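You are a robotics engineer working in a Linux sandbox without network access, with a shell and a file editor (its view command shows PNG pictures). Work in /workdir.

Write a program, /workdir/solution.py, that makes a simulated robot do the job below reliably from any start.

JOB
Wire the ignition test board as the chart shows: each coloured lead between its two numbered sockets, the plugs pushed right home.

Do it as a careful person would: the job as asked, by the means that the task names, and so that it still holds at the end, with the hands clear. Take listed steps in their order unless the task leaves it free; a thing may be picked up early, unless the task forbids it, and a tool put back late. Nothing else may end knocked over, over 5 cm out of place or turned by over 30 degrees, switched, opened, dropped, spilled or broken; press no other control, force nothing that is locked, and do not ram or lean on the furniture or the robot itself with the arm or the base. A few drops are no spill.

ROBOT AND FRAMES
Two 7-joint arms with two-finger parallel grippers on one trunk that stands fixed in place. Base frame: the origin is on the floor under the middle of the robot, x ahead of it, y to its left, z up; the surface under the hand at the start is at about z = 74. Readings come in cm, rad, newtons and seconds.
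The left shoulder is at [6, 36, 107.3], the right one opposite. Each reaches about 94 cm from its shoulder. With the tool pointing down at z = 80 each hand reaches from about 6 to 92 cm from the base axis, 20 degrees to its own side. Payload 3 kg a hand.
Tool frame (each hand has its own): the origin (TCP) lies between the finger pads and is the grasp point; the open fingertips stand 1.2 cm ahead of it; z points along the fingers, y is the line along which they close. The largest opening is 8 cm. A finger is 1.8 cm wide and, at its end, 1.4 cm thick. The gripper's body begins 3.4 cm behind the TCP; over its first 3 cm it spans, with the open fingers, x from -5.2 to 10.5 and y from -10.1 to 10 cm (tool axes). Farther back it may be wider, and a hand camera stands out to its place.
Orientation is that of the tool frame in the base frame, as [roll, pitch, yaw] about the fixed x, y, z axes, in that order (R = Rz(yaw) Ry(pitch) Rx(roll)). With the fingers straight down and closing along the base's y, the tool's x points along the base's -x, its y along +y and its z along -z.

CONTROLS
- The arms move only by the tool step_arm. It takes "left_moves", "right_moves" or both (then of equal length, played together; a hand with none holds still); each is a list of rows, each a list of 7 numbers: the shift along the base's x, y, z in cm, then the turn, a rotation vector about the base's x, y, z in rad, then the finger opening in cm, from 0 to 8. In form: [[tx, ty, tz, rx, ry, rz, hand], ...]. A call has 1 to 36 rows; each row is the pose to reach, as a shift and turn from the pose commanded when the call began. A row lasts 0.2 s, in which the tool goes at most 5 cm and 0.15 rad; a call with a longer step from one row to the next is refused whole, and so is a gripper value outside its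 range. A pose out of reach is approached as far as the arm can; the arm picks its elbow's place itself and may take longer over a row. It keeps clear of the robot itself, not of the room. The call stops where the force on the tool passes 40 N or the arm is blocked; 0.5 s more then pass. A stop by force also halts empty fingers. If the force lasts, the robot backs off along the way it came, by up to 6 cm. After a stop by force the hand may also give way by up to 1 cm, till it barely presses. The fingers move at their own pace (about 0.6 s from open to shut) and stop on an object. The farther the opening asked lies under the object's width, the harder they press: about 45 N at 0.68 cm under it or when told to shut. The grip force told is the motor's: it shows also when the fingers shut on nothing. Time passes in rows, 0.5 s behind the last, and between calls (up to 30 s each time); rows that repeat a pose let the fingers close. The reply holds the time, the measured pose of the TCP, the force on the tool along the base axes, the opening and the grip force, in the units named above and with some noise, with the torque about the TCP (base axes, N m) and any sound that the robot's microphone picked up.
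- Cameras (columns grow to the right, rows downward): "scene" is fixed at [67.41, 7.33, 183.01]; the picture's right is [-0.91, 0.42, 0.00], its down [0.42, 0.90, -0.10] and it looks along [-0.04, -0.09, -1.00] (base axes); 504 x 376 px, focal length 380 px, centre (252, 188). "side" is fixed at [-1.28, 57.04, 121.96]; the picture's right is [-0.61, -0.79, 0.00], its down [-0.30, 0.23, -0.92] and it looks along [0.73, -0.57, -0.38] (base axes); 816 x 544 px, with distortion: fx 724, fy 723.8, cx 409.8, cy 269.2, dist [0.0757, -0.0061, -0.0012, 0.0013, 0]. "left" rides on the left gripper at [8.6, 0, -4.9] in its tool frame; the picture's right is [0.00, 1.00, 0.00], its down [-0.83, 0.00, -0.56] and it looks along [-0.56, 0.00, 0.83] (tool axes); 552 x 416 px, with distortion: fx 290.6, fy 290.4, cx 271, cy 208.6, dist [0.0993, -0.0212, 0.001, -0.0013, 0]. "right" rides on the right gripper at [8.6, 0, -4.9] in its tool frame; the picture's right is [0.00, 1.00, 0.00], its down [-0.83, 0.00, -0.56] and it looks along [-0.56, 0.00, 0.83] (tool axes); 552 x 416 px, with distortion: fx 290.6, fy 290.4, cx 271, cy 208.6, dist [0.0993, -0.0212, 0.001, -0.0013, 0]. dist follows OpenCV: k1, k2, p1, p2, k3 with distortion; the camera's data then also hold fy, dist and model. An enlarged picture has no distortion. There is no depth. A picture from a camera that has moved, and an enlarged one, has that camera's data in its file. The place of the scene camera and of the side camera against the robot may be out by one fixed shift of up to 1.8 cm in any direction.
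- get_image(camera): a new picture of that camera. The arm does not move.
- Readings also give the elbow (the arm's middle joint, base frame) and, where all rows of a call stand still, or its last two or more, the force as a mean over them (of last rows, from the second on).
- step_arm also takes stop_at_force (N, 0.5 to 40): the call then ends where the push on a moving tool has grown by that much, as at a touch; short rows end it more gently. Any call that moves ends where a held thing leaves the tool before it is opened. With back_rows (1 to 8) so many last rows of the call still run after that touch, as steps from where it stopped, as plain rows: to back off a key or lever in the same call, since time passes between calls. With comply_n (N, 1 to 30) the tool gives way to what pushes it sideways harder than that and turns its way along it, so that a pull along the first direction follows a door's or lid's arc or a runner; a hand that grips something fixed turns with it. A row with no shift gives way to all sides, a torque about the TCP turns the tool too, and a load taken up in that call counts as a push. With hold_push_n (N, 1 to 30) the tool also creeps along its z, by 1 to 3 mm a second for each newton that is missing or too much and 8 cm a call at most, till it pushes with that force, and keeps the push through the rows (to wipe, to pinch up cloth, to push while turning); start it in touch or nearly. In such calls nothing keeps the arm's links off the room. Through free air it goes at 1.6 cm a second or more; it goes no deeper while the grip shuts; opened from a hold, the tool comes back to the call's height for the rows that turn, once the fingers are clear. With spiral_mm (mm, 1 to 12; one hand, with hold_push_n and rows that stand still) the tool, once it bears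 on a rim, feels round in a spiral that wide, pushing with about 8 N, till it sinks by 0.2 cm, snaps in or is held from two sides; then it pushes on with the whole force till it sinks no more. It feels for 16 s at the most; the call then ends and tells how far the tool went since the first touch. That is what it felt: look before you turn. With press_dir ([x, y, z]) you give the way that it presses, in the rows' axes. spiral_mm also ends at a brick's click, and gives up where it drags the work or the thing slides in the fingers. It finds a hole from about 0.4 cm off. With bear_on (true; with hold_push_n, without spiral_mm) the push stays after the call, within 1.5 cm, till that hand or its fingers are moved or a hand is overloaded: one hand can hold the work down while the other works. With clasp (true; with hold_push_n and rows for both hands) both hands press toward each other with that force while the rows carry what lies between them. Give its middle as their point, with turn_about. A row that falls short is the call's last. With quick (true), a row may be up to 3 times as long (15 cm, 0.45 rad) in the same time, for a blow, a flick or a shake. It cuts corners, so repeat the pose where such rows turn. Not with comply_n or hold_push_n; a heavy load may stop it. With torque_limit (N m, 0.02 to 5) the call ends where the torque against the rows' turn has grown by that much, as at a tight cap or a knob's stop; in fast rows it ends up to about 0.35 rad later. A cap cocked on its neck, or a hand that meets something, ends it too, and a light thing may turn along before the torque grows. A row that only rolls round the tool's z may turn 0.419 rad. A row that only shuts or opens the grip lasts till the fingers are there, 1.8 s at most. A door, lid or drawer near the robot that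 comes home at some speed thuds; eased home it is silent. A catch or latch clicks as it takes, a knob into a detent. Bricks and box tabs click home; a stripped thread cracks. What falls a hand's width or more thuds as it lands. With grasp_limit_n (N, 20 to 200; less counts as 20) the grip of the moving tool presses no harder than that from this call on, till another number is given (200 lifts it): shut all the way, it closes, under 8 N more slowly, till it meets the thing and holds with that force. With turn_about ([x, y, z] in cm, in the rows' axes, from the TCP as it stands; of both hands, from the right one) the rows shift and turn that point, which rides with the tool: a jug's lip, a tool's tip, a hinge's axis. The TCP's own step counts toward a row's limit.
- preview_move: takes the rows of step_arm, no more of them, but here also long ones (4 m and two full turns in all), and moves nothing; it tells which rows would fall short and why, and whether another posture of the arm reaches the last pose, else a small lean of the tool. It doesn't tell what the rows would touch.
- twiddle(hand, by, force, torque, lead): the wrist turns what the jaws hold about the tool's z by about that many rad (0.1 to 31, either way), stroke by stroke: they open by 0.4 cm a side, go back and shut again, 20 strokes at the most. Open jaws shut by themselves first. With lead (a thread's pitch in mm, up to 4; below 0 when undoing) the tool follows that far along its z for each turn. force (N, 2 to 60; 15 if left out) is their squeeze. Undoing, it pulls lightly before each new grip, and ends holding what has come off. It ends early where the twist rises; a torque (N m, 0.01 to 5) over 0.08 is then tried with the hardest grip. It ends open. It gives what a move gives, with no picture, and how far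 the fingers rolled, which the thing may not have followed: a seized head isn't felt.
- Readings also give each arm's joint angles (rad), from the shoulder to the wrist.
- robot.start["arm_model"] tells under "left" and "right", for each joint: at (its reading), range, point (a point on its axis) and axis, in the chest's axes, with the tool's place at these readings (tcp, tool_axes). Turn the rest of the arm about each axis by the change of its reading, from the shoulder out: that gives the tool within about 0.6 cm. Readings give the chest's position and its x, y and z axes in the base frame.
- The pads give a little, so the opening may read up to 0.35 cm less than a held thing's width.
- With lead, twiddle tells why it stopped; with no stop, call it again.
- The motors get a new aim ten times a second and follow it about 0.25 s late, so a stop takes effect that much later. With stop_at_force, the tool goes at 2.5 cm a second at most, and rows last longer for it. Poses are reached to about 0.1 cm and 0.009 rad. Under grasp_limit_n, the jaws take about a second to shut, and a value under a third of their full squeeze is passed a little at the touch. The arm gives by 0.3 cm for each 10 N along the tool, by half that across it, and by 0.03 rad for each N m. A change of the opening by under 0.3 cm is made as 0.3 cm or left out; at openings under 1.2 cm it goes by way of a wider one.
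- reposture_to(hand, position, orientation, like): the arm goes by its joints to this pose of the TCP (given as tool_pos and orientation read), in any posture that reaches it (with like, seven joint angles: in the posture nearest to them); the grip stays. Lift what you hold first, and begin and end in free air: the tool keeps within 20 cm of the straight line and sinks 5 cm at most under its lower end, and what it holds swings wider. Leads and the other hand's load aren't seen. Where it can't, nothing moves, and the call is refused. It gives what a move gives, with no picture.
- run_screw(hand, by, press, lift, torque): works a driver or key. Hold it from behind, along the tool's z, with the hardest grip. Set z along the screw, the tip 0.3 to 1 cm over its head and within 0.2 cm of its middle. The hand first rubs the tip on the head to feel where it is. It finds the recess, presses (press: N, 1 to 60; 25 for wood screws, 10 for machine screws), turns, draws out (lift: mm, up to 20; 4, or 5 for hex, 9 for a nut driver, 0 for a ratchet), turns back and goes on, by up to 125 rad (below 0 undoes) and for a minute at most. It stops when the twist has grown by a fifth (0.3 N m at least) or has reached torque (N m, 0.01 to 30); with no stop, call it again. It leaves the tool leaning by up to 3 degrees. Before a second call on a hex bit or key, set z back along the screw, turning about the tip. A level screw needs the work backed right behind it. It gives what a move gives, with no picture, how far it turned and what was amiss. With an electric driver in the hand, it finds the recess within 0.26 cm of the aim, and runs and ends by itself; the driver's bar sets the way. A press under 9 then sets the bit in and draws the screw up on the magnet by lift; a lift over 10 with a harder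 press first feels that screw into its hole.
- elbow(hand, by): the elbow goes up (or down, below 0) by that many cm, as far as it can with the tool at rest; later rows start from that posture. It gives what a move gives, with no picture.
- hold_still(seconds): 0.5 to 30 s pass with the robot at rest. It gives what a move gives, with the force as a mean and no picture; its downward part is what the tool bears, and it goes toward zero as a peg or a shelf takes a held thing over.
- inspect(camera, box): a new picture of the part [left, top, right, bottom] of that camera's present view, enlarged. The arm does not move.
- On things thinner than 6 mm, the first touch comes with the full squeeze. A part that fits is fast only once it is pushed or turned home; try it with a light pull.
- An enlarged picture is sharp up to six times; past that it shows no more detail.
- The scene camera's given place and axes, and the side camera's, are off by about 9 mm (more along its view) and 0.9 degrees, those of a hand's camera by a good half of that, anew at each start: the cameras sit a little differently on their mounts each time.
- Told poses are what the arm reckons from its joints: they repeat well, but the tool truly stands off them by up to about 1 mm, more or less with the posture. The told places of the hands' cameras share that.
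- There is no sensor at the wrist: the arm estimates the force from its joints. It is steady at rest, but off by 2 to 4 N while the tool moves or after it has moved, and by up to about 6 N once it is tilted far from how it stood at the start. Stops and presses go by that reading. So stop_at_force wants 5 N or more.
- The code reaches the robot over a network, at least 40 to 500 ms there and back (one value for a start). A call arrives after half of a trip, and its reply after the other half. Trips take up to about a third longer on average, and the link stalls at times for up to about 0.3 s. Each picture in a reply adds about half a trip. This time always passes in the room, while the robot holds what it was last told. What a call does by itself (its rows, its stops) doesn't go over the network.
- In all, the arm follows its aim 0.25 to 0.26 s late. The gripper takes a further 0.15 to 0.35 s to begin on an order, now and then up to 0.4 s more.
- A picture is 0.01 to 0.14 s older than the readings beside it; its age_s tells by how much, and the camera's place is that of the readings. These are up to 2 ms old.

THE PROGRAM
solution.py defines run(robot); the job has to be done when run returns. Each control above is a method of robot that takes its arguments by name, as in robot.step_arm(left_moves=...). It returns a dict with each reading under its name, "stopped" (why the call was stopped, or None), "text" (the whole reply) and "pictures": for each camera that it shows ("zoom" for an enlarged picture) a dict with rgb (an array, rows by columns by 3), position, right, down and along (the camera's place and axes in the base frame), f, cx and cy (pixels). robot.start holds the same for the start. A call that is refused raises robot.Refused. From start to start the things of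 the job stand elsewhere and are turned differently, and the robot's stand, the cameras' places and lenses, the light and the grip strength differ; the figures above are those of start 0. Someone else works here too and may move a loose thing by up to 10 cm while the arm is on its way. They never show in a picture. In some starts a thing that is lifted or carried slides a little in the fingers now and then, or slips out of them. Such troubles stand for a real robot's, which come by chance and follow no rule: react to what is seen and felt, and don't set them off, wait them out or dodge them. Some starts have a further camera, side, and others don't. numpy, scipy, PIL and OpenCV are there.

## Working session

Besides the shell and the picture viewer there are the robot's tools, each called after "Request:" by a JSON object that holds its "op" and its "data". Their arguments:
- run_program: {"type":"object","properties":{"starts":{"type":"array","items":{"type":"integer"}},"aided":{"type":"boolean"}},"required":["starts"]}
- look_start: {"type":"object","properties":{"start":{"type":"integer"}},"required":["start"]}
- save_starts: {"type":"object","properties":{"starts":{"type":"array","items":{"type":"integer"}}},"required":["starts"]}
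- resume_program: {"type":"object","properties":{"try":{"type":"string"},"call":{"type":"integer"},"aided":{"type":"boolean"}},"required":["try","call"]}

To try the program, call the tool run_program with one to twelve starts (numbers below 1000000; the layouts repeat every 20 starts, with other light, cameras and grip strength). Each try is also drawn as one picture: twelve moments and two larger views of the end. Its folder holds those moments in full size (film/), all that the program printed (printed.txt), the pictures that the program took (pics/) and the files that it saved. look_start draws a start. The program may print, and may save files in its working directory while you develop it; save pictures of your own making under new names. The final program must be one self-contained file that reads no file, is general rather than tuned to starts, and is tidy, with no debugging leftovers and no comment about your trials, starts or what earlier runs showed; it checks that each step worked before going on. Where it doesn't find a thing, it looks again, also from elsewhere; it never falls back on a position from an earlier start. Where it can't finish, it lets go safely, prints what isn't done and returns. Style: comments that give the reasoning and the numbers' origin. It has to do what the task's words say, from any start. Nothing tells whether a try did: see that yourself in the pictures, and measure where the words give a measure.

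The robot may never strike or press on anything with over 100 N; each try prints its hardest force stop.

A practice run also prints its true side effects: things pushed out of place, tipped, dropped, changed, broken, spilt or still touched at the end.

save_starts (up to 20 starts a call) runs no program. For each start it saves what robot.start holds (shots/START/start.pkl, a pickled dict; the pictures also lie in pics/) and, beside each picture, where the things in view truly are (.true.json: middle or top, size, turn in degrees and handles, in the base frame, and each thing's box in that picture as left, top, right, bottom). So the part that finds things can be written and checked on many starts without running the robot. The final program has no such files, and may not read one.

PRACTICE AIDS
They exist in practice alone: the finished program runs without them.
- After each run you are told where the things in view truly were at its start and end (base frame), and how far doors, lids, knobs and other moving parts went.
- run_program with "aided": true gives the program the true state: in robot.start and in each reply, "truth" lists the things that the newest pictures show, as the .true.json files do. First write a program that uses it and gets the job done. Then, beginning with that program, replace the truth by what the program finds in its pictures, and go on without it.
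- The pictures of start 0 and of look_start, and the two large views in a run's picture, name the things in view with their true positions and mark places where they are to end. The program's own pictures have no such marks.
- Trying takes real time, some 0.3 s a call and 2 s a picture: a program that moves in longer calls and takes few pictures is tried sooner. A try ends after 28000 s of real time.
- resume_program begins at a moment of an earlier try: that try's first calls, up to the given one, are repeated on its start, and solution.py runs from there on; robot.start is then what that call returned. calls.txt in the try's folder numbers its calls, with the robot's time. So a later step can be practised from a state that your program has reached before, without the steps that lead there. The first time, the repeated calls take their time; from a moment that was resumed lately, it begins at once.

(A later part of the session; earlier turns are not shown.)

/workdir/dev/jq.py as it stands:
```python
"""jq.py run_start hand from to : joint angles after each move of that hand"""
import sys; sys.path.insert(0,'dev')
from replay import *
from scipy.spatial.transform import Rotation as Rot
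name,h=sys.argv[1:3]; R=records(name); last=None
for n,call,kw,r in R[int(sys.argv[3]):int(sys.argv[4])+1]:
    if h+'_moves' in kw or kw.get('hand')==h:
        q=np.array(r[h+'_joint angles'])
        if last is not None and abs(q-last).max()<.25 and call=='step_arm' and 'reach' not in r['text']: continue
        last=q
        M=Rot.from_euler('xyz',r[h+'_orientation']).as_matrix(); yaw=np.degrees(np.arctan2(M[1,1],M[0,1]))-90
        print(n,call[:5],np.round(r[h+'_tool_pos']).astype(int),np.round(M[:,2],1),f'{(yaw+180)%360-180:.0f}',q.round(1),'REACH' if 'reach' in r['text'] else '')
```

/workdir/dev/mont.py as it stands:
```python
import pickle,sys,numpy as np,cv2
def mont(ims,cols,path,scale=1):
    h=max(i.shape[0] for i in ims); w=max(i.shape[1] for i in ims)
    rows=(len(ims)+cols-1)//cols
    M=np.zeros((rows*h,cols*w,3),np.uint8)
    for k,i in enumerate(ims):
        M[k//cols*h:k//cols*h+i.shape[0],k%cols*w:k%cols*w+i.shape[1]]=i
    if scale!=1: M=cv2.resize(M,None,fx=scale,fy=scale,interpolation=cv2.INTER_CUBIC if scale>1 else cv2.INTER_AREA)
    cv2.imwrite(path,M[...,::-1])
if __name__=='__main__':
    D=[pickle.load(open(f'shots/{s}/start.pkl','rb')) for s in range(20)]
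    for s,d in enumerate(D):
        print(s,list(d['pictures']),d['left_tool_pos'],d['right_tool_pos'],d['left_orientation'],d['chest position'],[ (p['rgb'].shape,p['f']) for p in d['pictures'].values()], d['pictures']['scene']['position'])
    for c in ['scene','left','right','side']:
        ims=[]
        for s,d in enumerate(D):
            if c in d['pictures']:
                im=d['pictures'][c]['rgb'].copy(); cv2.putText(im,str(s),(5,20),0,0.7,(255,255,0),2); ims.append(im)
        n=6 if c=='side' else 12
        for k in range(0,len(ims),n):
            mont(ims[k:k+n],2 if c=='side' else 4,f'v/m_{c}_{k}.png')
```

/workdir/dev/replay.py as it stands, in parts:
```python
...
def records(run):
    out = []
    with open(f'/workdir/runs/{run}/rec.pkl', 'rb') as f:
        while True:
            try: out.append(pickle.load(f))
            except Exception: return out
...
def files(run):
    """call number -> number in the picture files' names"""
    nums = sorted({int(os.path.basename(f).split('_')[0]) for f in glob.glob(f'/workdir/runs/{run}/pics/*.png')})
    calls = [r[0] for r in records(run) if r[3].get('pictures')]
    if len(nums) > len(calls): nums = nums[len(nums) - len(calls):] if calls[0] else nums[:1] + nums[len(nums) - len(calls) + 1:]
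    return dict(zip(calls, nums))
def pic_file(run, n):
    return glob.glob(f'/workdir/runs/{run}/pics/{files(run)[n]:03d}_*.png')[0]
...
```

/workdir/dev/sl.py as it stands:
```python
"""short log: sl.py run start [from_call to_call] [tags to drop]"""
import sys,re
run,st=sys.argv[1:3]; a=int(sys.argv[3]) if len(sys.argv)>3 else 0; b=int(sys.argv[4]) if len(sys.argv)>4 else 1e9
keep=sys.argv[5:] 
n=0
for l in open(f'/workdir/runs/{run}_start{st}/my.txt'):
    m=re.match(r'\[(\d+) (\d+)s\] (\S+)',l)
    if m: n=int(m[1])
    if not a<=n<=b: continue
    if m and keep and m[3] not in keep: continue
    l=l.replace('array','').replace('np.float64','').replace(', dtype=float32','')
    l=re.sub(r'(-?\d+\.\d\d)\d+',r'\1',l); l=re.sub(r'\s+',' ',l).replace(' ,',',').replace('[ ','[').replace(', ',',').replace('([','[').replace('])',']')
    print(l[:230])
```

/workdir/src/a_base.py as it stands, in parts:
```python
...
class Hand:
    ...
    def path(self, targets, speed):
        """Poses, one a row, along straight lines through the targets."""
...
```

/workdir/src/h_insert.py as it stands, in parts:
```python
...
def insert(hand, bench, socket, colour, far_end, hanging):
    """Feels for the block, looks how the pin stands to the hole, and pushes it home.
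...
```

```bash
cd /workdir && python3 dev/sl.py 016 1018 276 525 plugs close grasps tip push body yaws picked
```

```text
[282 673s] plugs yellow [([46.82,-35.,56.25,-1.5,0.06],[0.93,0.96]),([51.12,-37.93,57.75,7.5,0. ],[0.9,0.95])] [0.94,0.92,0.92,0.94,0.89,0.53,0.49,0.51] [] 
[282 673s] grasps [((-0.30),1),((-0.30),0)] 0 
[284 678s] close [51.11 -37.90 56.62 2.5 0. ] [0.88 0.94 1. ] [51.11 -37.90 74.70] [] 
[288 686s] picked -0.00 1.09 [51.1 -37.98 75.34] [-1.7 0. 2.4] 
[302 719s] yaws 5 12 [(-0.19,-10),(-0.15,-10),(-0.08,-20),(-0.05,0)] 8 
[307 737s] tip [-0.03 0.05 0. ] [-0.09 0.02 0.32] -0.32 -0.37 0.63 1.14 [] 
[308 740s] body {'yellow': 1.0} -1.17 
[312 746s] push True [-0.01 -0.00 -0.99 ] 0.93 0.63 [-1.4 1.3 3.7] 1.14 [] 
[325 776s] plugs yellow [([55.16,-44.19,250.5,-3.,0. ],[0.89,0.93])] [0.91,0.9,0.57,0.53,0.69,0.52,0.54,0.53] [] 
[325 776s] grasps [((-0.30),0)] 0 
[328 787s] close [55.22 -44.17 251.25 -1. 0. ] [0.90 0.86 0.98] [55.22 -44.17 74.66] [] 
[332 794s] picked 0.00 1.09 [55.29 -44.01 75.36] [-0.1 1.9 0.3] 
[346 830s] yaws 7 12 [(0.05,-10),(0.07,0),(0.27,10),(0.8,40)] 19 
[350 842s] tip [-0.17 -0.09 0. ] [0.03 0.01 0.13] -0.13 1.0 0.58 1.11 [] 
[351 845s] body {'yellow': 1.0} -1.16 
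[356 852s] push True [-0.04 0.05 -0.97 ] 0.98 0.61 [2.2 0.3 2.1] 1.11 [] 
[365 873s] plugs green [([60.22,-32.42,255.,-7.5,0.09],[0.77,0.8 ]),([62.23,-32.46,305.25,0.,0. ],[nan,0.85])] [0.79,0.72,0.79,0.72,0.56] [] 
[365 873s] grasps [((-0.04),1)] 0 
[367 880s] close [62.25 -32.43 301.5 2. 0. ] [nan 0.81 0.80] [62.25 -32.43 74.69] [] 
green lead: the green plug is not where it was seen 
[373 894s] plugs green [([60.22,-32.44,255.75,-4.5,0.19],[0.76,0.81]),([62.21,-32.47,304.5,0.,0. ],[nan,0.85])] [0.78,0.72,0.79,0.73,0.56] [] 
[373 894s] grasps [((-0.04),1)] 1 
[375 902s] close [62.23 -32.44 302.62 4. 0. ] [nan 0.82 0.80] [62.23 -32.44 74.73] [] 
green lead: the green plug is not where it was seen 
[381 916s] plugs green [([60.08,-32.71,256.5,15.,0.66],[0.83,0.85]),([62.23,-32.44,303.75,0.,0. ],[nan,0.85])] [0.79,0.72,0.79,0.72,0.55,0.55,0.84] [] 
[381 916s] grasps [] 2 
green lead: the green lead cannot be got at 
[386 923s] plugs green [([60.25,-32.42,255.75,-7.5,0.09],[0.78,0.8 ]),([62.25,-32.46,305.25,0.,0. ],[nan,0.85])] [0.79,0.72,0.79,0.72,0.56,0.56] [] 
[386 923s] grasps [((-0.04),1)] 3 
[388 931s] close [62.29 -32.44 301.87 3. 0. ] [nan 0.82 0.79] [62.29 -32.44 74.71] [] 
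green lead: the green plug is not where it was seen 
[394 944s] plugs green [([60.1,-32.71,257.25,21.,0.47],[0.84,0.84]),([62.22,-32.47,303.75,0.,0. ],[nan,0.84])] [0.79,0.72,0.79,0.72,0.55,0.56,0.84] [] 
[394 944s] grasps [] 4 
green lead: the green lead cannot be got at 
[399 952s] plugs green [([60.23,-32.44,255.,-4.5,0.22],[0.77,0.81]),([62.22,-32.47,304.5,0.,0. ],[nan,0.85])] [0.79,0.73,0.79,0.73,0.55] [] 
[399 952s] grasps [((-0.03),1)] 5 
green lead: the green lead cannot be got at 
[404 960s] plugs green [([60.2,-32.46,255.75,-7.5,0.22],[0.78,0.81]),([62.23,-32.42,304.5,0.,0. ],[nan,0.85])] [0.79,0.72,0.8,0.72,0.56,0.55] [] 
[404 960s] grasps [((-0.03),1)] 6 
[406 968s] close [62.27 -32.40 301.5 0. 0. ] [nan 0.83 0.85] [62.27 -32.40 74.64] [] 
green lead: the green plug is not where it was seen 
[412 981s] plugs green [([60.25,-32.42,255.,-6.,0.09],[0.78,0.81]),([62.25,-32.42,303.75,0.,0. ],[nan,0.85])] [0.79,0.72,0.79,0.56,0.55,0.72,0.55] [] 
[412 981s] grasps [] 7 
green lead: the green lead cannot be got at 
[417 989s] plugs green [([60.1,-32.71,257.25,19.5,0.53],[0.84,0.85]),([62.25,-32.44,303.75,0.,0. ],[nan,0.85])] [0.78,0.72,0.79,0.72,0.55,0.84,0.55,0.55] [] 
[417 989s] grasps [] 8 
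green lead: the green lead cannot be got at 
[422 997s] plugs black [([71.37,-34.55,84.,0.,0. ],[nan,0.96]),([76.38,-35.21,90.75,-10.5,0. ],[nan,0.95])] [0.77,0.78,0.77,0.78,0.59] [] 
[422 997s] grasps [] 0 
[435 1036s] plugs black [([52.54,-30.89,100.5,1.5,0. ],[0.92,0.91]),([47.44,-40.59,108.75,1.5,0. ],[0.89,0.91])] [0.9,0.91,0.91,0.9,0.53] [] 
[435 1036s] grasps [((-0.30),1),((-0.25),0)] 0 
[437 1041s] close [47.43 -40.65 109.12 0.5 0. ] [0.88 0.89 0.97] [47.43 -40.65 74.65] [] 
[441 1048s] picked -0.00 1.06 [47.48 -40.8 75.39] [0.5 0.7 1.8] 
[454 1080s] yaws 11 12 [(-0.58,-40),(-0.58,-30),(-0.47,-50),(-0.47,-20)] 36 
[459 1098s] tip [-0.03 -0.02 0. ] [0.1 0.02 0.24] -0.24 0.37 0.62 1.12 [] 
[460 1101s] body {'plain': 1.0} -1.71 
[465 1108s] push True [0.00 0.02 -0.95 ] 0.93 0.66 [1.4 0.5 1.2] 1.12 [] 
[474 1129s] plugs black [([53.56,-40.74,276.,3.,0. ],[0.91,0.92])] [0.91,0.91,0.91] [] 
[474 1129s] grasps [((-0.30),0)] 0 
[477 1138s] close [53.56 -40.73 275.25 7. 0. ] [0.91 0.92 0.92] [53.56 -40.73 74.8 ] [] 
[481 1145s] picked -0.00 1.08 [53.51 -40.63 75.36] [0.2 1.9 1.6] 
[495 1181s] yaws 4 12 [(1.06,-10),(1.09,0),(1.1,0),(1.1,-10)] 4 
[499 1191s] tip [-0.18 0.17 0. ] [0.13 0.01 0.00] -0.00 -6.87 0.40 1.11 [] 
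[500 1194s] yaws 4 12 [(1.06,-10),(1.09,0),(1.1,0),(1.1,-10)] 4 
[503 1199s] tip [-0.16 0.13 0. ] [0.13 -0.38 0.00] -0.00 -8.25 0.39 1.11 [] 
[504 1202s] yaws 4 12 [(1.06,-10),(1.09,0),(1.1,0),(1.1,-10)] 4 
[507 1206s] tip [-0.18 0.17 0. ] [0.12 -0.01 -0.02 ] 0.02 -6.12 0.42 1.11 [] 
[508 1210s] yaws 4 12 [(1.06,-10),(1.09,0),(1.1,0),(1.1,-10)] 4 
[511 1214s] tip [-0.19 0.19 -0. ] [0.97 0.02 -0.00] 0.00 -30.37 0.40 1.11 [] 
[512 1217s] yaws 4 12 [(1.06,-10),(1.09,0),(1.1,0),(1.1,-10)] 4 
[515 1222s] tip [-0.14 0.16 0. ] [0.16 -0.00 0.01] -0.01 -6.62 0.42 1.11 [] 
[516 1225s] yaws 4 12 [(1.06,-10),(1.09,0),(1.1,0),(1.1,-10)] 4 
[519 1230s] tip [-0.15 0.19 0. ] [0.18 0.01 0.00] -0.00 -7.12 0.42 1.11 [] 
black lead: the pin did not go into socket 4 
```

```bash
cd /workdir && cat dev/m.py; python3 dev/m.py 016_start1018 499 503 507 511 365 367 2>&1 | tail -3
```

```text
import sys,cv2,numpy as np
sys.path.insert(0,'dev')
from mont import mont
# usage: m.py out cols width files...
ims=[]; W=int(sys.argv[3])
for f in sys.argv[4:]:
    im=cv2.imread(f)[...,::-1].copy(); s=W/im.shape[1]; im=cv2.resize(im,None,fx=s,fy=s,interpolation=cv2.INTER_AREA if s<1 else cv2.INTER_CUBIC); cv2.putText(im,f.split('/')[-1][:-4],(3,12),0,0.45,(255,255,0),1); ims.append(im)
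mont(ims,int(sys.argv[2]),sys.argv[1])
    im=cv2.imread(f)[...,::-1].copy(); s=W/im.shape[1]; im=cv2.resize(im,None,fx=s,fy=s,interpolation=cv2.INTER_AREA if s<1 else cv2.INTER_CUBIC); cv2.putText(im,f.split('/')[-1][:-4],(3,12),0,0.45,(255,255,0),1); ims.append(im)
       ~~~~~~~~~~~~~^^^^^^^^^^
TypeError: 'NoneType' object is not subscriptable
```

```bash
cd /workdir && cat > dev/mp.py <<'EOF'
"""mp.py run_start cols width calls... -> /tmp/m.png"""
import sys; sys.path.insert(0,'dev')
from replay import *
from mont import mont
run=sys.argv[1]; W=int(sys.argv[3]); ims=[]
for n in sys.argv[4:]:
    n=int(n); fs=files(run); n=max(k for k in fs if k<=n)
    im=cv2.imread(pic_file(run,n))[...,::-1].copy(); s=W/im.shape[1]; im=cv2.resize(im,None,fx=s,fy=s,interpolation=cv2.INTER_AREA if s<1 else cv2.INTER_CUBIC); cv2.putText(im,str(n),(3,14),0,0.5,(255,0,255),1); ims.append(im)
mont(ims,int(sys.argv[2]),'/tmp/m.png')
EOF
python3 dev/mp.py 016_start1018 3 520 499 503 511 363 365 367
```

```text
(no output)
```

View /tmp/m.png

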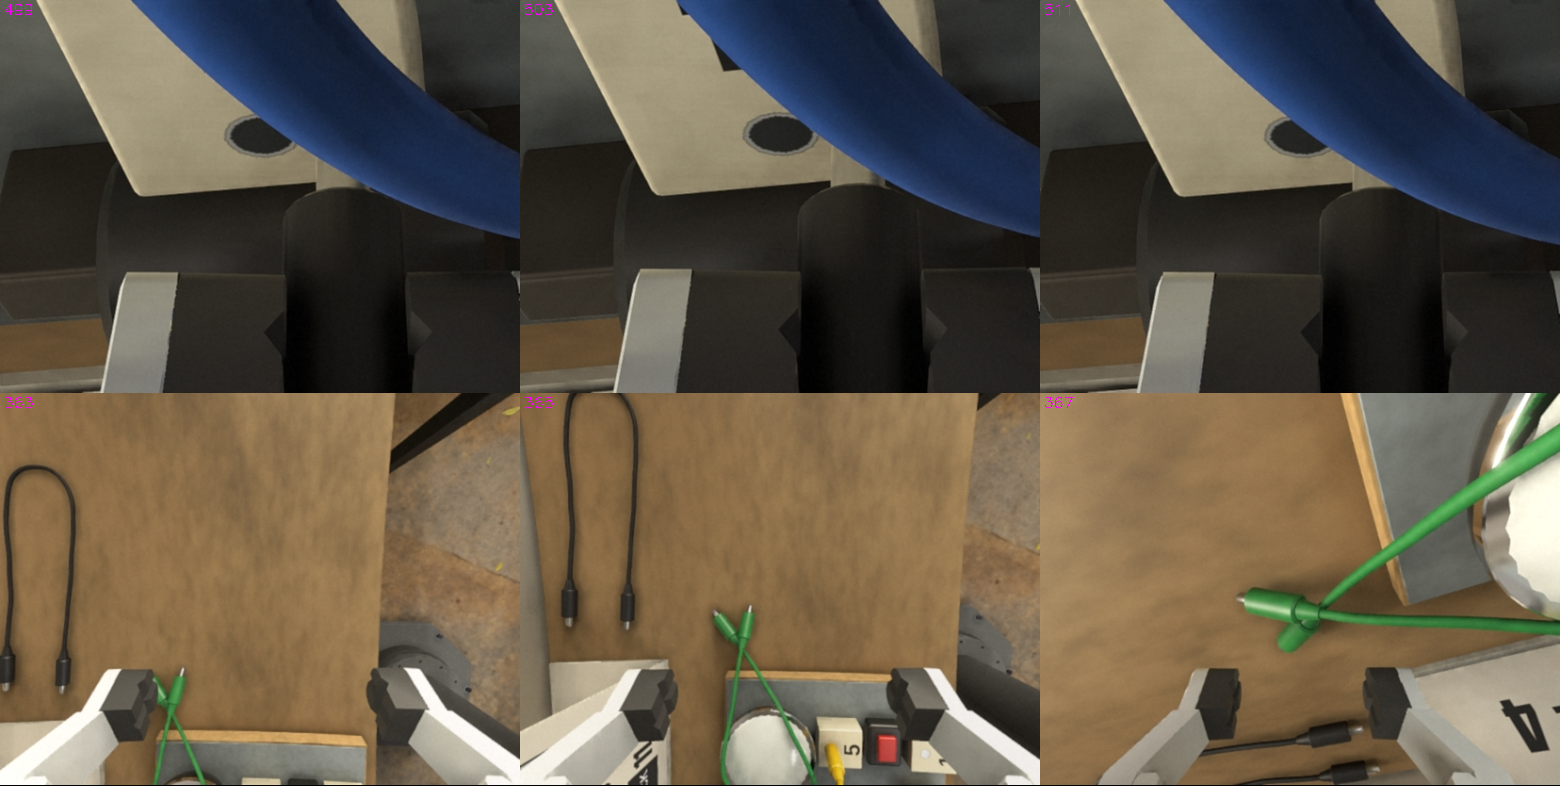

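```bash
cd /workdir && python3 dev/mp.py 016_start1018 3 520 282 323 325 328 337 350; python3 dev/sl.py 016 1018 276 362 landing meet pin regripped
```

```text
[282 673s] landing 10.0 0.05 
[293 696s] meet [56.73 -28.81 118.04] [] 
[295 701s] pin 0.42 [-1. 3.8 4. ] [0.3 1.9 -0.9] 1.08 
[300 713s] regripped 1.15 [4.2 -1.1 1. ] [-2.8 3.3 1.7] 0.03 
[325 776s] landing 10.5 0.04 
[337 808s] meet [53.91 -28.81 96.04] [] 
[339 813s] pin 0.46 [-0.2 -0.2 4.8] [2.2 2.5 -2.1] 1.09 
[344 825s] regripped 1.11 [0.1 -0.8 -0.3] [-1. 1.9 4.1] 0.07 
```

View /tmp/m.png

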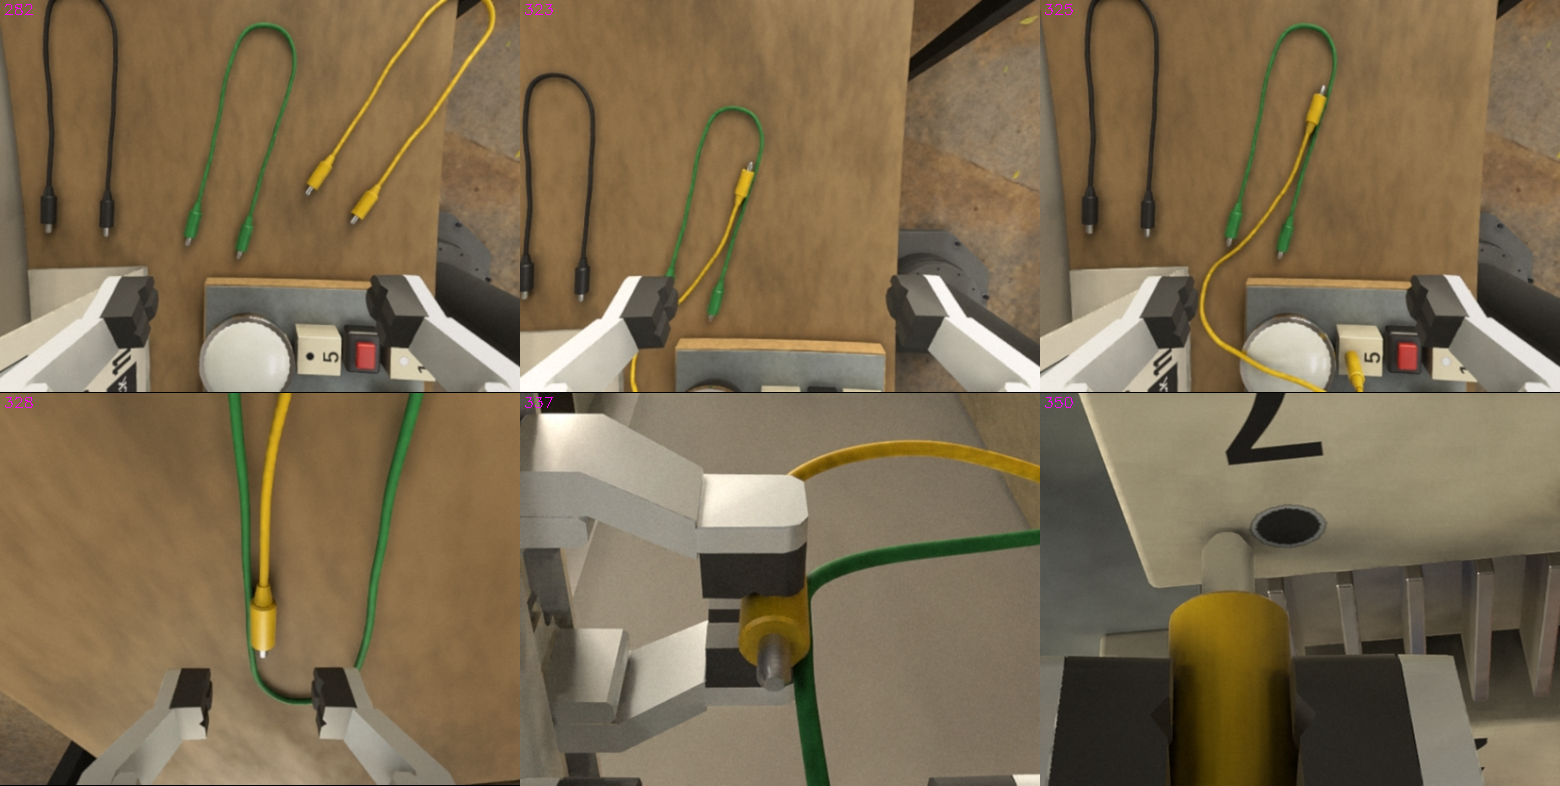

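```bash
cd /workdir && python3 dev/sl.py 016 1019 325 470 tip push yaws CAUGHT POP checked TROUBLE; grep -h "\] board" runs/01[1-6]*/my.txt | awk '{print $6}' | tr -d ']' | sort -n | tr '\n' ' '; python3 - <<'EOF'
import sys; sys.path.insert(0,'dev')
from replay import *
for n,c,kw,r in records('016_start1019'):
    if 332<=n<=340 or 421<=n<=436:
        h='left' if 'left_moves' in kw else 'right'
        if c=='step_arm': print(n,len(kw[h+'_moves']),np.round(kw[h+'_moves'][-1],2)[[0,1,2,6]],kw.get('stop_at_force'),r[h+'_tool_pos'],r[h+'_contact_force'],r[h+'_width'],str(r['stopped'])[:30],[l for l in r['text'].split('\n') if 'heard' in l])
        else: print(n,c)
EOF
```

```text
[329 752s] tip [0.00 -0.04 0. ] [0.03 -0. 0.28] -0.28 1.25 0.61 1.1 [] 
[335 761s] push True [-0.02 0.00 -0.92 ] 0.95 0.60 [-3.6 1.1 2.6] 1.1 [] 
[337 767s] CAUGHT [1.94 -2.10 -0.55 ] [0.8 0.1 4.2] 
[370 847s] yaws 10 12 [(0.09,-10),(0.27,0),(0.58,10),(1.09,40)] 19 
[374 857s] tip [-0.21 0.03 0. ] [0. 0.04 0.10] -0.10 -1.12 0.54 1.08 [] 
[378 863s] push True [-0.01 0.07 -0.91 ] 1.01 0.58 [-2.7 0.1 3.1] 1.08 [] 
[406 924s] yaws 5 12 [(-0.2,-10),(-0.15,-10),(-0.08,-20),(-0.08,0)] 8 
[411 941s] tip [-0.20 0.11 0. ] [0.12 0.04 0.15] -0.15 -0.62 0.70 1.1 [] 
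[417 950s] push False [-0.03 0.01 -0.63 ] 0.66 0.71 [-2.2 -0.4 3.8] 1.1 [] 
[422 957s] push True [-0.08 0.07 -0.71] 0.68 0.71 [-3.7 -1.2 4.9] 1.08 [] 
[426 964s] POP [44.57 -27.26 81.37] 1.13 
[426 964s] yaws 5 12 [(-0.21,-10),(-0.21,-20),(-0.17,-10),(-0.11,-20)] 10 
[429 968s] tip [-0.13 0.13 0. ] [-0.06 0.00 0.05 ] -0.05 -1.5 0.71 1.13 [] 
[434 976s] push False [-0.06 -0.02 -0.72 ] 0.75 0.70 [-3.9 1.9 5.4] 1.1 [] 
[439 984s] push True [0.01 -0.01 -1.03] 0.96 0.63 [-4.4 -0.7 4.4] 1.1 [] 
[458 1028s] checked [1,2,3,5,6,8,9,10,12] 
-14.714 -14.054 -13.987 -13.918 -13.75 -12.187 -12.168 -11.735 -11.727 77.909 77.945 77.958 77.965 77.971 77.978 77.981 77.984 77.987 77.993 77.998 78.001 78.003 78.007 78.01 78.025 78.034 78.039 78.044 78.046 78.052 78.065 78.076 78.098 78.116 332 1 [-0.   -0.02 -0.03  0.  ] None [36.89, -27.01, 81.08] [-1.1, 1.1, -0.3] 1.1 None []
333 1 [-0.01  0.06 -0.02  0.  ] None [36.89, -26.91, 81.1] [-1.1, 0.9, -0.7] 1.1 None []
334 14 [ 0.    0.   -3.44  0.  ] 25 [36.85, -26.94, 79.74] [-3.6, 1.1, 2.6] 1.1 stopped in row 8 (right hand): ['heard: snap']
335 inspect
336 2 [0.  0.  0.  1.9] None [36.85, -26.94, 79.74] [-2.5, 0.8, 1.1] 1.91 None []
337 9 [-2.25  1.3   2.5   1.9 ] 8 [37.67, -28.39, 79.99] [0.8, 0.1, 4.2] 1.91 stopped in row 4 (right hand): []
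338 26 [-1.4   4.21 11.75  1.9 ] 6 [36.25, -24.29, 91.78] [-1.7, 0.1, -0.2] 1.91 None []
339 4 [0.02 0.11 3.96 1.9 ] None [36.23, -24.2, 95.68] [-1.9, -0.4, 0.5] 1.91 None []
340 11 [ 11.45 -23.55  -6.68   1.9 ] None [47.71, -47.73, 89.12] [-1.9, -1.2, 0.1] 1.91 None []
421 10 [ 0.    0.   -2.32  0.  ] 33 [44.44, -27.1, 80.23] [-3.7, -1.2, 4.9] 1.08 stopped in row 7 (right hand): ['heard: snap']
422 inspect
423 2 [0.  0.  0.  1.7] None [44.44, -27.1, 80.23] [-2.4, 0.2, -0.7] 1.68 None []
424 2 [ 0.09 -0.07  0.03  1.7 ] None [44.61, -27.24, 80.07] [-2.0, 0.2, -0.2] 1.68 None []
425 2 [0. 0. 0. 0.] None [44.62, -27.22, 80.08] [-1.6, 1.3, -0.3] 1.13 None []
426 3 [-0.09  0.05  1.31  0.  ] None [44.57, -27.26, 81.37] [-1.7, 0.3, -0.8] 1.13 None ['heard: pop']
427 2 [0.32 0.78 0.62 0.  ] None [44.8, -26.43, 81.96] [-1.0, 0.8, -1.3] 1.13 None []
428 12 [ 0.09 -0.05 -2.37  0.  ] 6 [44.89, -26.43, 80.74] [-0.7, 1.1, 1.7] 1.13 stopped in row 8 (right hand): []
429 inspect
430 1 [0.   0.   0.45 0.  ] None [44.89, -26.42, 81.13] [-1.4, 1.1, 0.8] 1.1 None []
431 2 [-0.24 -0.74  0.01  0.  ] None [44.61, -27.14, 81.17] [-1.0, 1.7, 0.9] 1.1 None []
432 1 [ 0.04 -0.02 -0.03  0.  ] None [44.69, -27.15, 81.17] [-2.2, 1.8, 0.5] 1.1 None []
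433 14 [ 0.    0.   -3.43  0.  ] 25 [44.59, -27.18, 80.02] [-3.9, 1.9, 5.4] 1.1 stopped in row 9 (right hand): []
434 inspect
435 2 [0.  0.  0.  1.7] None [44.59, -27.18, 80.03] [-1.6, 1.8, 1.0] 1.73 None []
436 2 [0.06 0.02 0.16 1.7 ] None [44.69, -27.18, 80.15] [-1.6, 1.9, 0.6] 1.73 None []
```

View /workdir/runs/016_start1019/film.png

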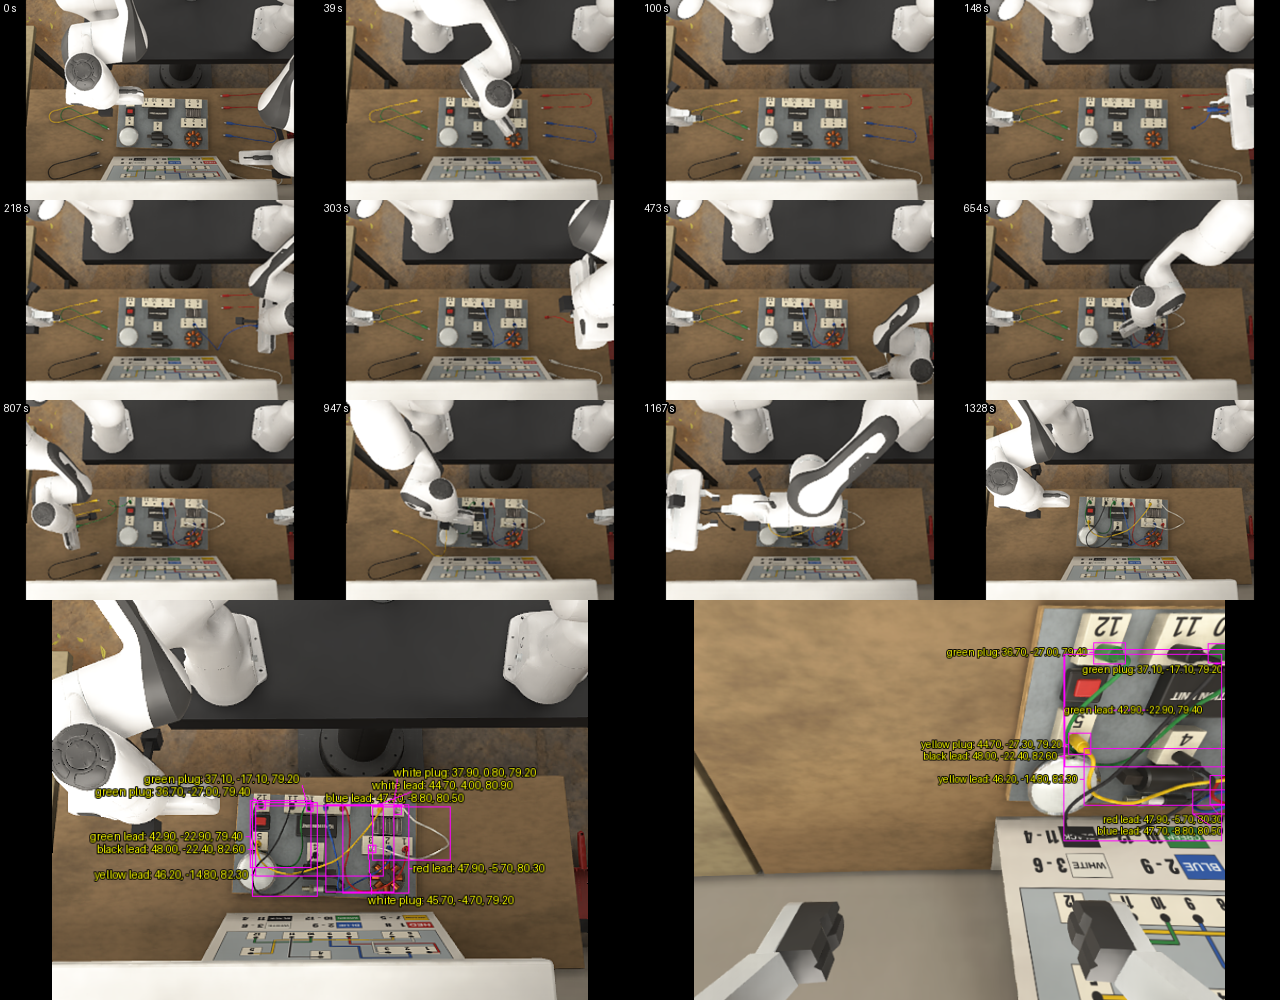

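```bash
cd /workdir && python3 - <<'EOF'
import sys; sys.path.insert(0,'dev')
from replay import *
print([k for k in files('016_start1019') if 325<k<470])
EOF
python3 dev/mp.py 016_start1019 3 520 335 411 417 422 434 439 347 387 457; python3 dev/jq.py 016_start1019 right 322 341
```

```text
[329, 335, 349, 351, 353, 361, 374, 378, 385, 387, 389, 397, 411, 417, 422, 429, 434, 439, 448, 450, 455, 457, 462, 464, 467]
322 step_ [ 47 -37 118] [-0.   1.  -0.2] -90 [-0.4 -0.2 -0.1  2.3  1.1  1.9  0.9] 
325 step_ [ 45 -54 118] [ 0.2 -0.1 -1. ] -30 [-0.3 -0.5 -0.1  2.4 -0.1  1.1  0.2] 
326 step_ [ 37 -26  94] [ 0.2 -0.1 -1. ] -30 [-0.  -0.6  0.5  3.   0.2  0.5  0.8] 
327 step_ [ 37 -26  82] [ 0.2 -0.1 -1. ] -30 [-1.3 -0.2  1.7  3.  -0.1 -0.   1.1] 
328 step_ [ 37 -26  81] [ 0.2 -0.1 -1. ] -30 [-1.7 -0.2  2.1  3.  -0.2 -0.1  1.1] 
337 step_ [ 38 -28  80] [ 0.2 -0.2 -1. ] -31 [-1.7 -0.3  2.3  2.9  0.9 -0.   0.3] 
338 step_ [ 36 -24  92] [ 0.2 -0.1 -1. ] -30 [-0.4 -0.7  1.1  3.   0.9  0.6  0.4] 
340 step_ [ 48 -48  89] [ 0. -0. -1.] 0 [-1.  -0.   0.7  2.6  0.   0.5 -0.3] 
341 elbow [ 48 -48  89] [ 0.  0. -1.] -0 [-1.  -0.   0.7  2.6  0.   0.5 -0.3] REACH
```

View /tmp/m.png

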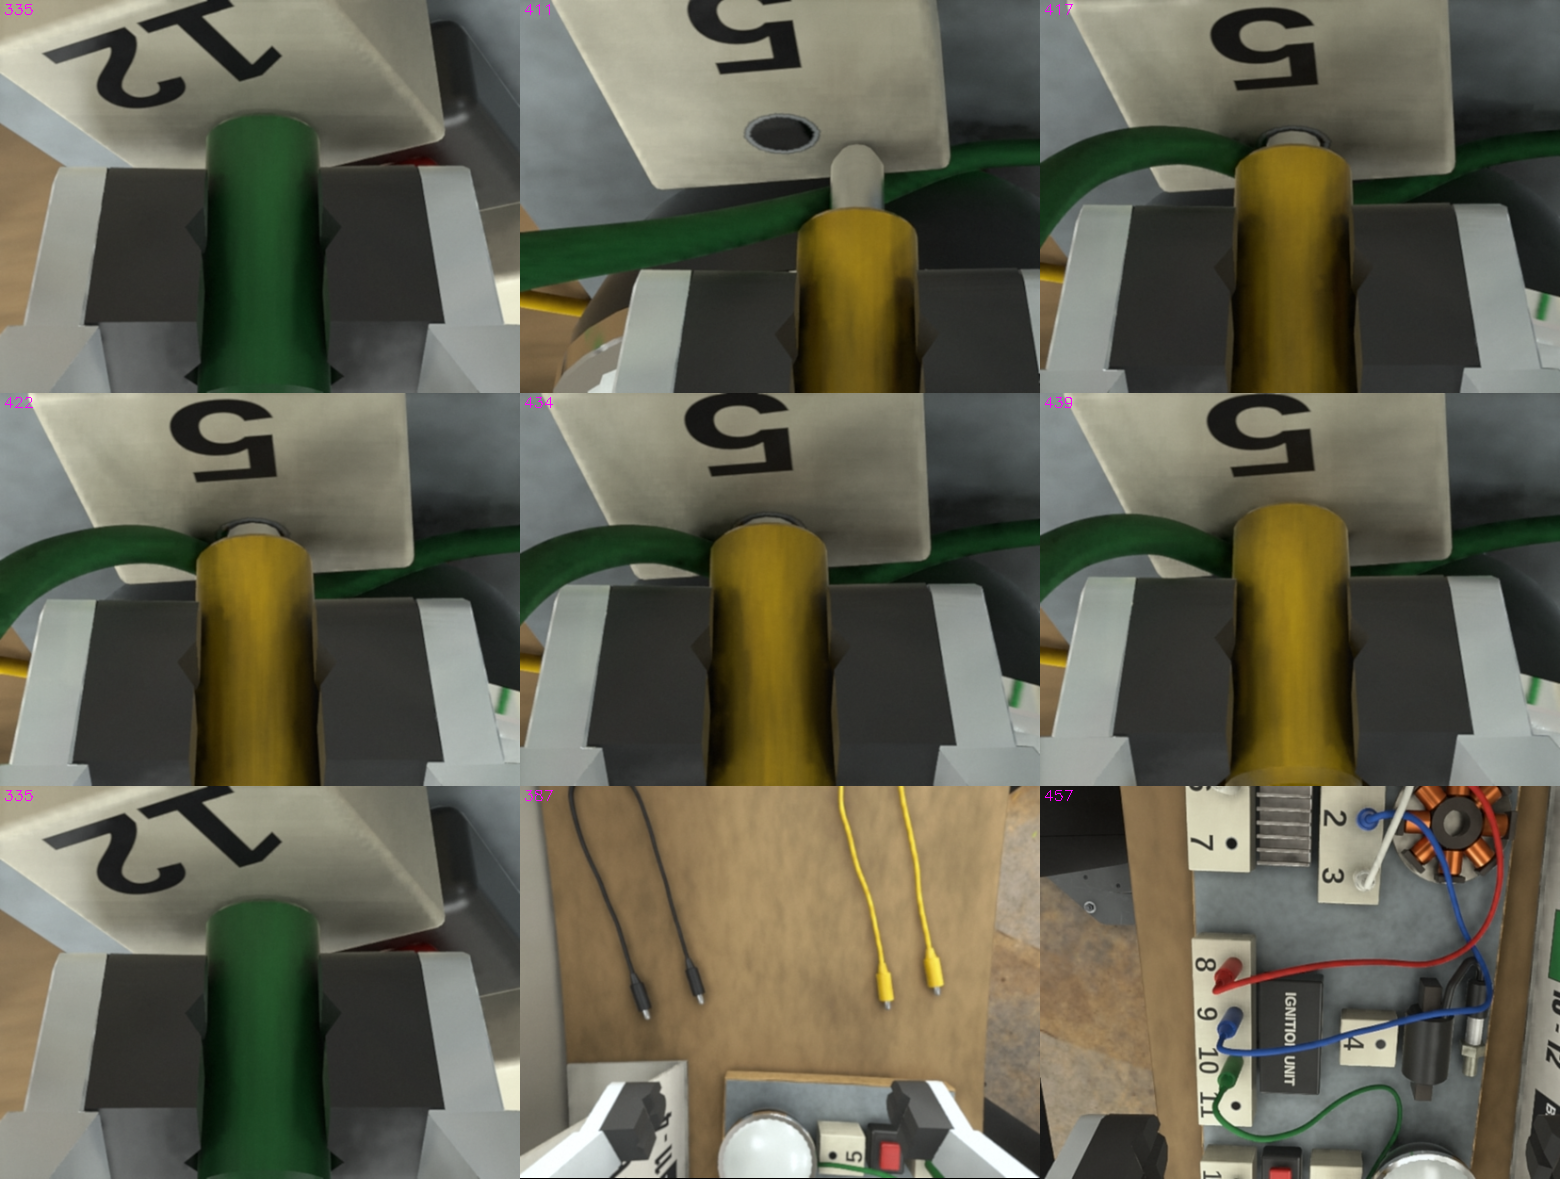

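```bash
cd /workdir && grep -c CAUGHT runs/01[356]*/my.txt | grep -v ":0"; python3 dev/sl.py 016 1010 100 545 tip push yaws | cut -c1-110 | head -50
```

```text
runs/015_start0/my.txt:1
runs/015_start8/my.txt:2
runs/016_start1019/my.txt:1
[108 228s] yaws 9 12 [(-0.47,20),(-0.36,10),(-0.35,20),(-0.29,10)] 35 
[112 238s] tip [0.10 -0.03 -0. ] [-0.06 0.09 0.31] -0.31 1.0 0.57 1.12 [] 
[118 248s] push True [-0.05 0.02 -0.95 ] 0.93 0.58 [-1.3 -1.1 1.2] 1.12 [] 
[146 306s] yaws 1 12 [(0.08,10),(0.23,0),(0.4,-10),(0.83,-20)] 19 
[151 323s] tip [0.07 0.04 -0. ] [-0.04 0.09 0.12] -0.12 0.75 0.59 1.08 [] 
[157 332s] push True [-0.00 -0.03 -0.9 ] 0.92 0.62 [0. 1.1 2.2] 1.08 [] 
[187 397s] yaws 8 12 [(0.08,10),(0.15,0),(0.15,-10),(0.41,-20)] 19 
[191 407s] tip [0.05 0.01 -0. ] [0.07 0.09 0.23] -0.23 1.5 0.57 1.12 [] 
[196 415s] push True [0.00 -0.00 -0.93 ] 0.92 0.64 [-0.9 -1.6 1.1] 1.12 [] 
[224 472s] yaws 6 12 [(-0.58,30),(-0.58,40),(-0.47,20),(-0.36,10)] 36 
[229 488s] tip [0.12 0.02 -0. ] [-0.03 0.10 0.03] -0.03 0.75 0.64 1.08 [] 
[235 498s] push True [-0.07 -0.00 -0.95 ] 0.98 0.60 [-2.2 1.6 2.4] 1.08 [] 
[263 562s] yaws 3 12 [(-0.09,40),(0.36,30),(0.92,10),(1.13,0)] 9 
[267 570s] tip [0.09 0.02 -0. ] [-0.00 0.07 -0.01] 0.01 0.75 0.66 1.08 [] 
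[271 577s] push True [-0.02 -0.04 -0.94 ] 0.95 0.65 [0.8 -0.6 1.6] 1.08 [] 
[303 645s] yaws 12 12 [(-0.47,-20),(-0.38,-20),(-0.36,-10),(-0.32,-10)] 19 
[308 663s] tip [0.00 -0.00 -0. ] [0.02 -0.03 0.15] -0.15 0.12 0.61 1.08 [] 
[314 671s] push True [-0.02 0.01 -0.93 ] 0.95 0.59 [-1.4 -0.7 1.5] 1.08 [] 
[346 746s] yaws 10 12 [(0.1,-10),(0.26,0),(0.61,10),(1.08,40)] 19 
[350 757s] tip [0.00 -0.06 -0. ] [-0.01 -0.07 0.16] -0.16 0.37 0.57 1.08 [] 
[356 765s] push True [-0.06 0.00 -0.93 ] 1.01 0.60 [-2.1 -2.1 1.8] 1.08 [] 
[384 822s] yaws 5 12 [(-0.21,-10),(-0.17,-10),(-0.1,-20),(-0.08,0)] 8 
[389 839s] tip [0.04 0.03 -0. ] [-0.03 -0.08 0.30] -0.30 0.37 0.65 1.12 [] 
[393 846s] push True [-0.08 -0.05 -0.93 ] 0.92 0.62 [0. -1.8 0.5] 1.12 [] 
[424 916s] yaws 7 12 [(0.05,0),(0.05,-10),(0.31,10),(0.78,40)] 19 
[428 927s] tip [0.00 -0.08 -0. ] [-0.14 -0.04 0.16] -0.16 4.75 0.58 1.08 [] 
[429 929s] yaws 7 16.75 [(0.08,0),(0.13,-10),(0.35,10),(0.88,30)] 17 
[432 934s] tip [0.03 -0.08 -0. ] [0.02 0.01 -0.01] 0.01 0.62 0.59 1.08 [] 
[436 941s] push True [-0.09 0.06 -0.95 ] 0.96 0.64 [-3.8 -1.4 2.2] 1.08 [] 
[468 1013s] yaws 11 12 [(0.05,0),(0.05,-10),(0.26,10),(0.74,40)] 19 
[473 1031s] tip [0.02 -0.05 -0. ] [-0.00 -0.03 0.04] -0.04 0.37 0.63 1.08 [] 
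[479 1039s] push True [-0.04 0.00 -1.04 ] 0.92 0.63 [-2.5 0.4 1.1] 1.08 [] 
[510 1108s] yaws 4 12 [(1.04,-10),(1.08,-10),(1.14,0),(1.16,0)] 4 
[514 1118s] tip [-0.03 0.01 -0. ] [-0.04 -0.00 0.13] -0.13 0.0 0.59 1.08 [] 
[518 1124s] push True [-0.01 0.01 -0.94 ] 0.92 0.62 [1.8 -1.1 -0.3] 1.08 [] 
The red plug has come out of socket 8. 
```

```bash
cd /workdir && python3 - <<'EOF'
import sys; sys.path.insert(0,'dev')
from replay import *
print([k for k in files('016_start1010') if 515<k<660])
EOF
python3 dev/mp.py 016_start1010 3 520 531 533 538 541 560 597; python3 dev/sl.py 016 1010 541 670 plugs tip push unplug picked TROUBLE checked | cut -c1-150
```

```text
[518, 531, 533, 538, 540, 544, 546, 550, 552, 557, 559, 562, 564, 574, 580, 589, 591, 596, 598, 603, 605, 607, 617, 619, 621, 629, 642, 647, 659]
[541 1174s] checked [1,2,3,4,5,6,7,9,10,11,12] 
[547 1185s] plugs red [] [] [] 
[553 1196s] plugs red [] [] [] 
[559 1207s] plugs red [] [] [] 
[564 1211s] plugs red [] [] [] 
[567 1224s] unplug 1.08 [0.04 -0.06 0.07] [-3.1 -3.7 1.3] 
[574 1248s] tip [0.08 0.02 -0. ] [-0.05 0.08 -0.04] 0.04 1.0 0.58 1.08 [] 
[580 1257s] push True [-0.04 0.02 -0.93 ] 0.95 0.37 [-1.4 -2.1 1.9] 1.08 [] 
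[599 1297s] checked [1,2,3,4,5,6,7,9,10,11,12] 
[605 1307s] plugs red [([35.65,24.8,198.,1.5,0. ],[0.89,0.97])] [0.93,0.54] [] 
[611 1319s] picked 0.18 1.04 [35.85 24.82 75.37] [0.5 -1. 0.9] 
red lead: left hand: stopped in row 6 (left hand): the held thing left the tool; the commanded pose is now the measured one 
[612 1321s] TROUBLE [38.98 24.86 85.31] 0.0 
[619 1333s] plugs red [([36.,24.89,201.,0.,0. ],[0.91,0.98])] [0.94,0.51,0.5] [] 
[625 1344s] picked 0.15 1.04 [36.19 24.93 75.34] [-1. -1.8 0.4] 
[642 1382s] tip [0.04 0.01 -0. ] [0.01 0.07 0.12] -0.12 0.37 0.59 1.12 [] 
[647 1389s] push True [-0.03 -0.02 -0.93 ] 0.92 0.63 [-1.9 0.3 3.7] 1.12 [] 
[669 1434s] checked [1,2,3,4,5,6,7,8,9,10,11,12] 
All twelve plugs are home. 
cpu 70.2 
```

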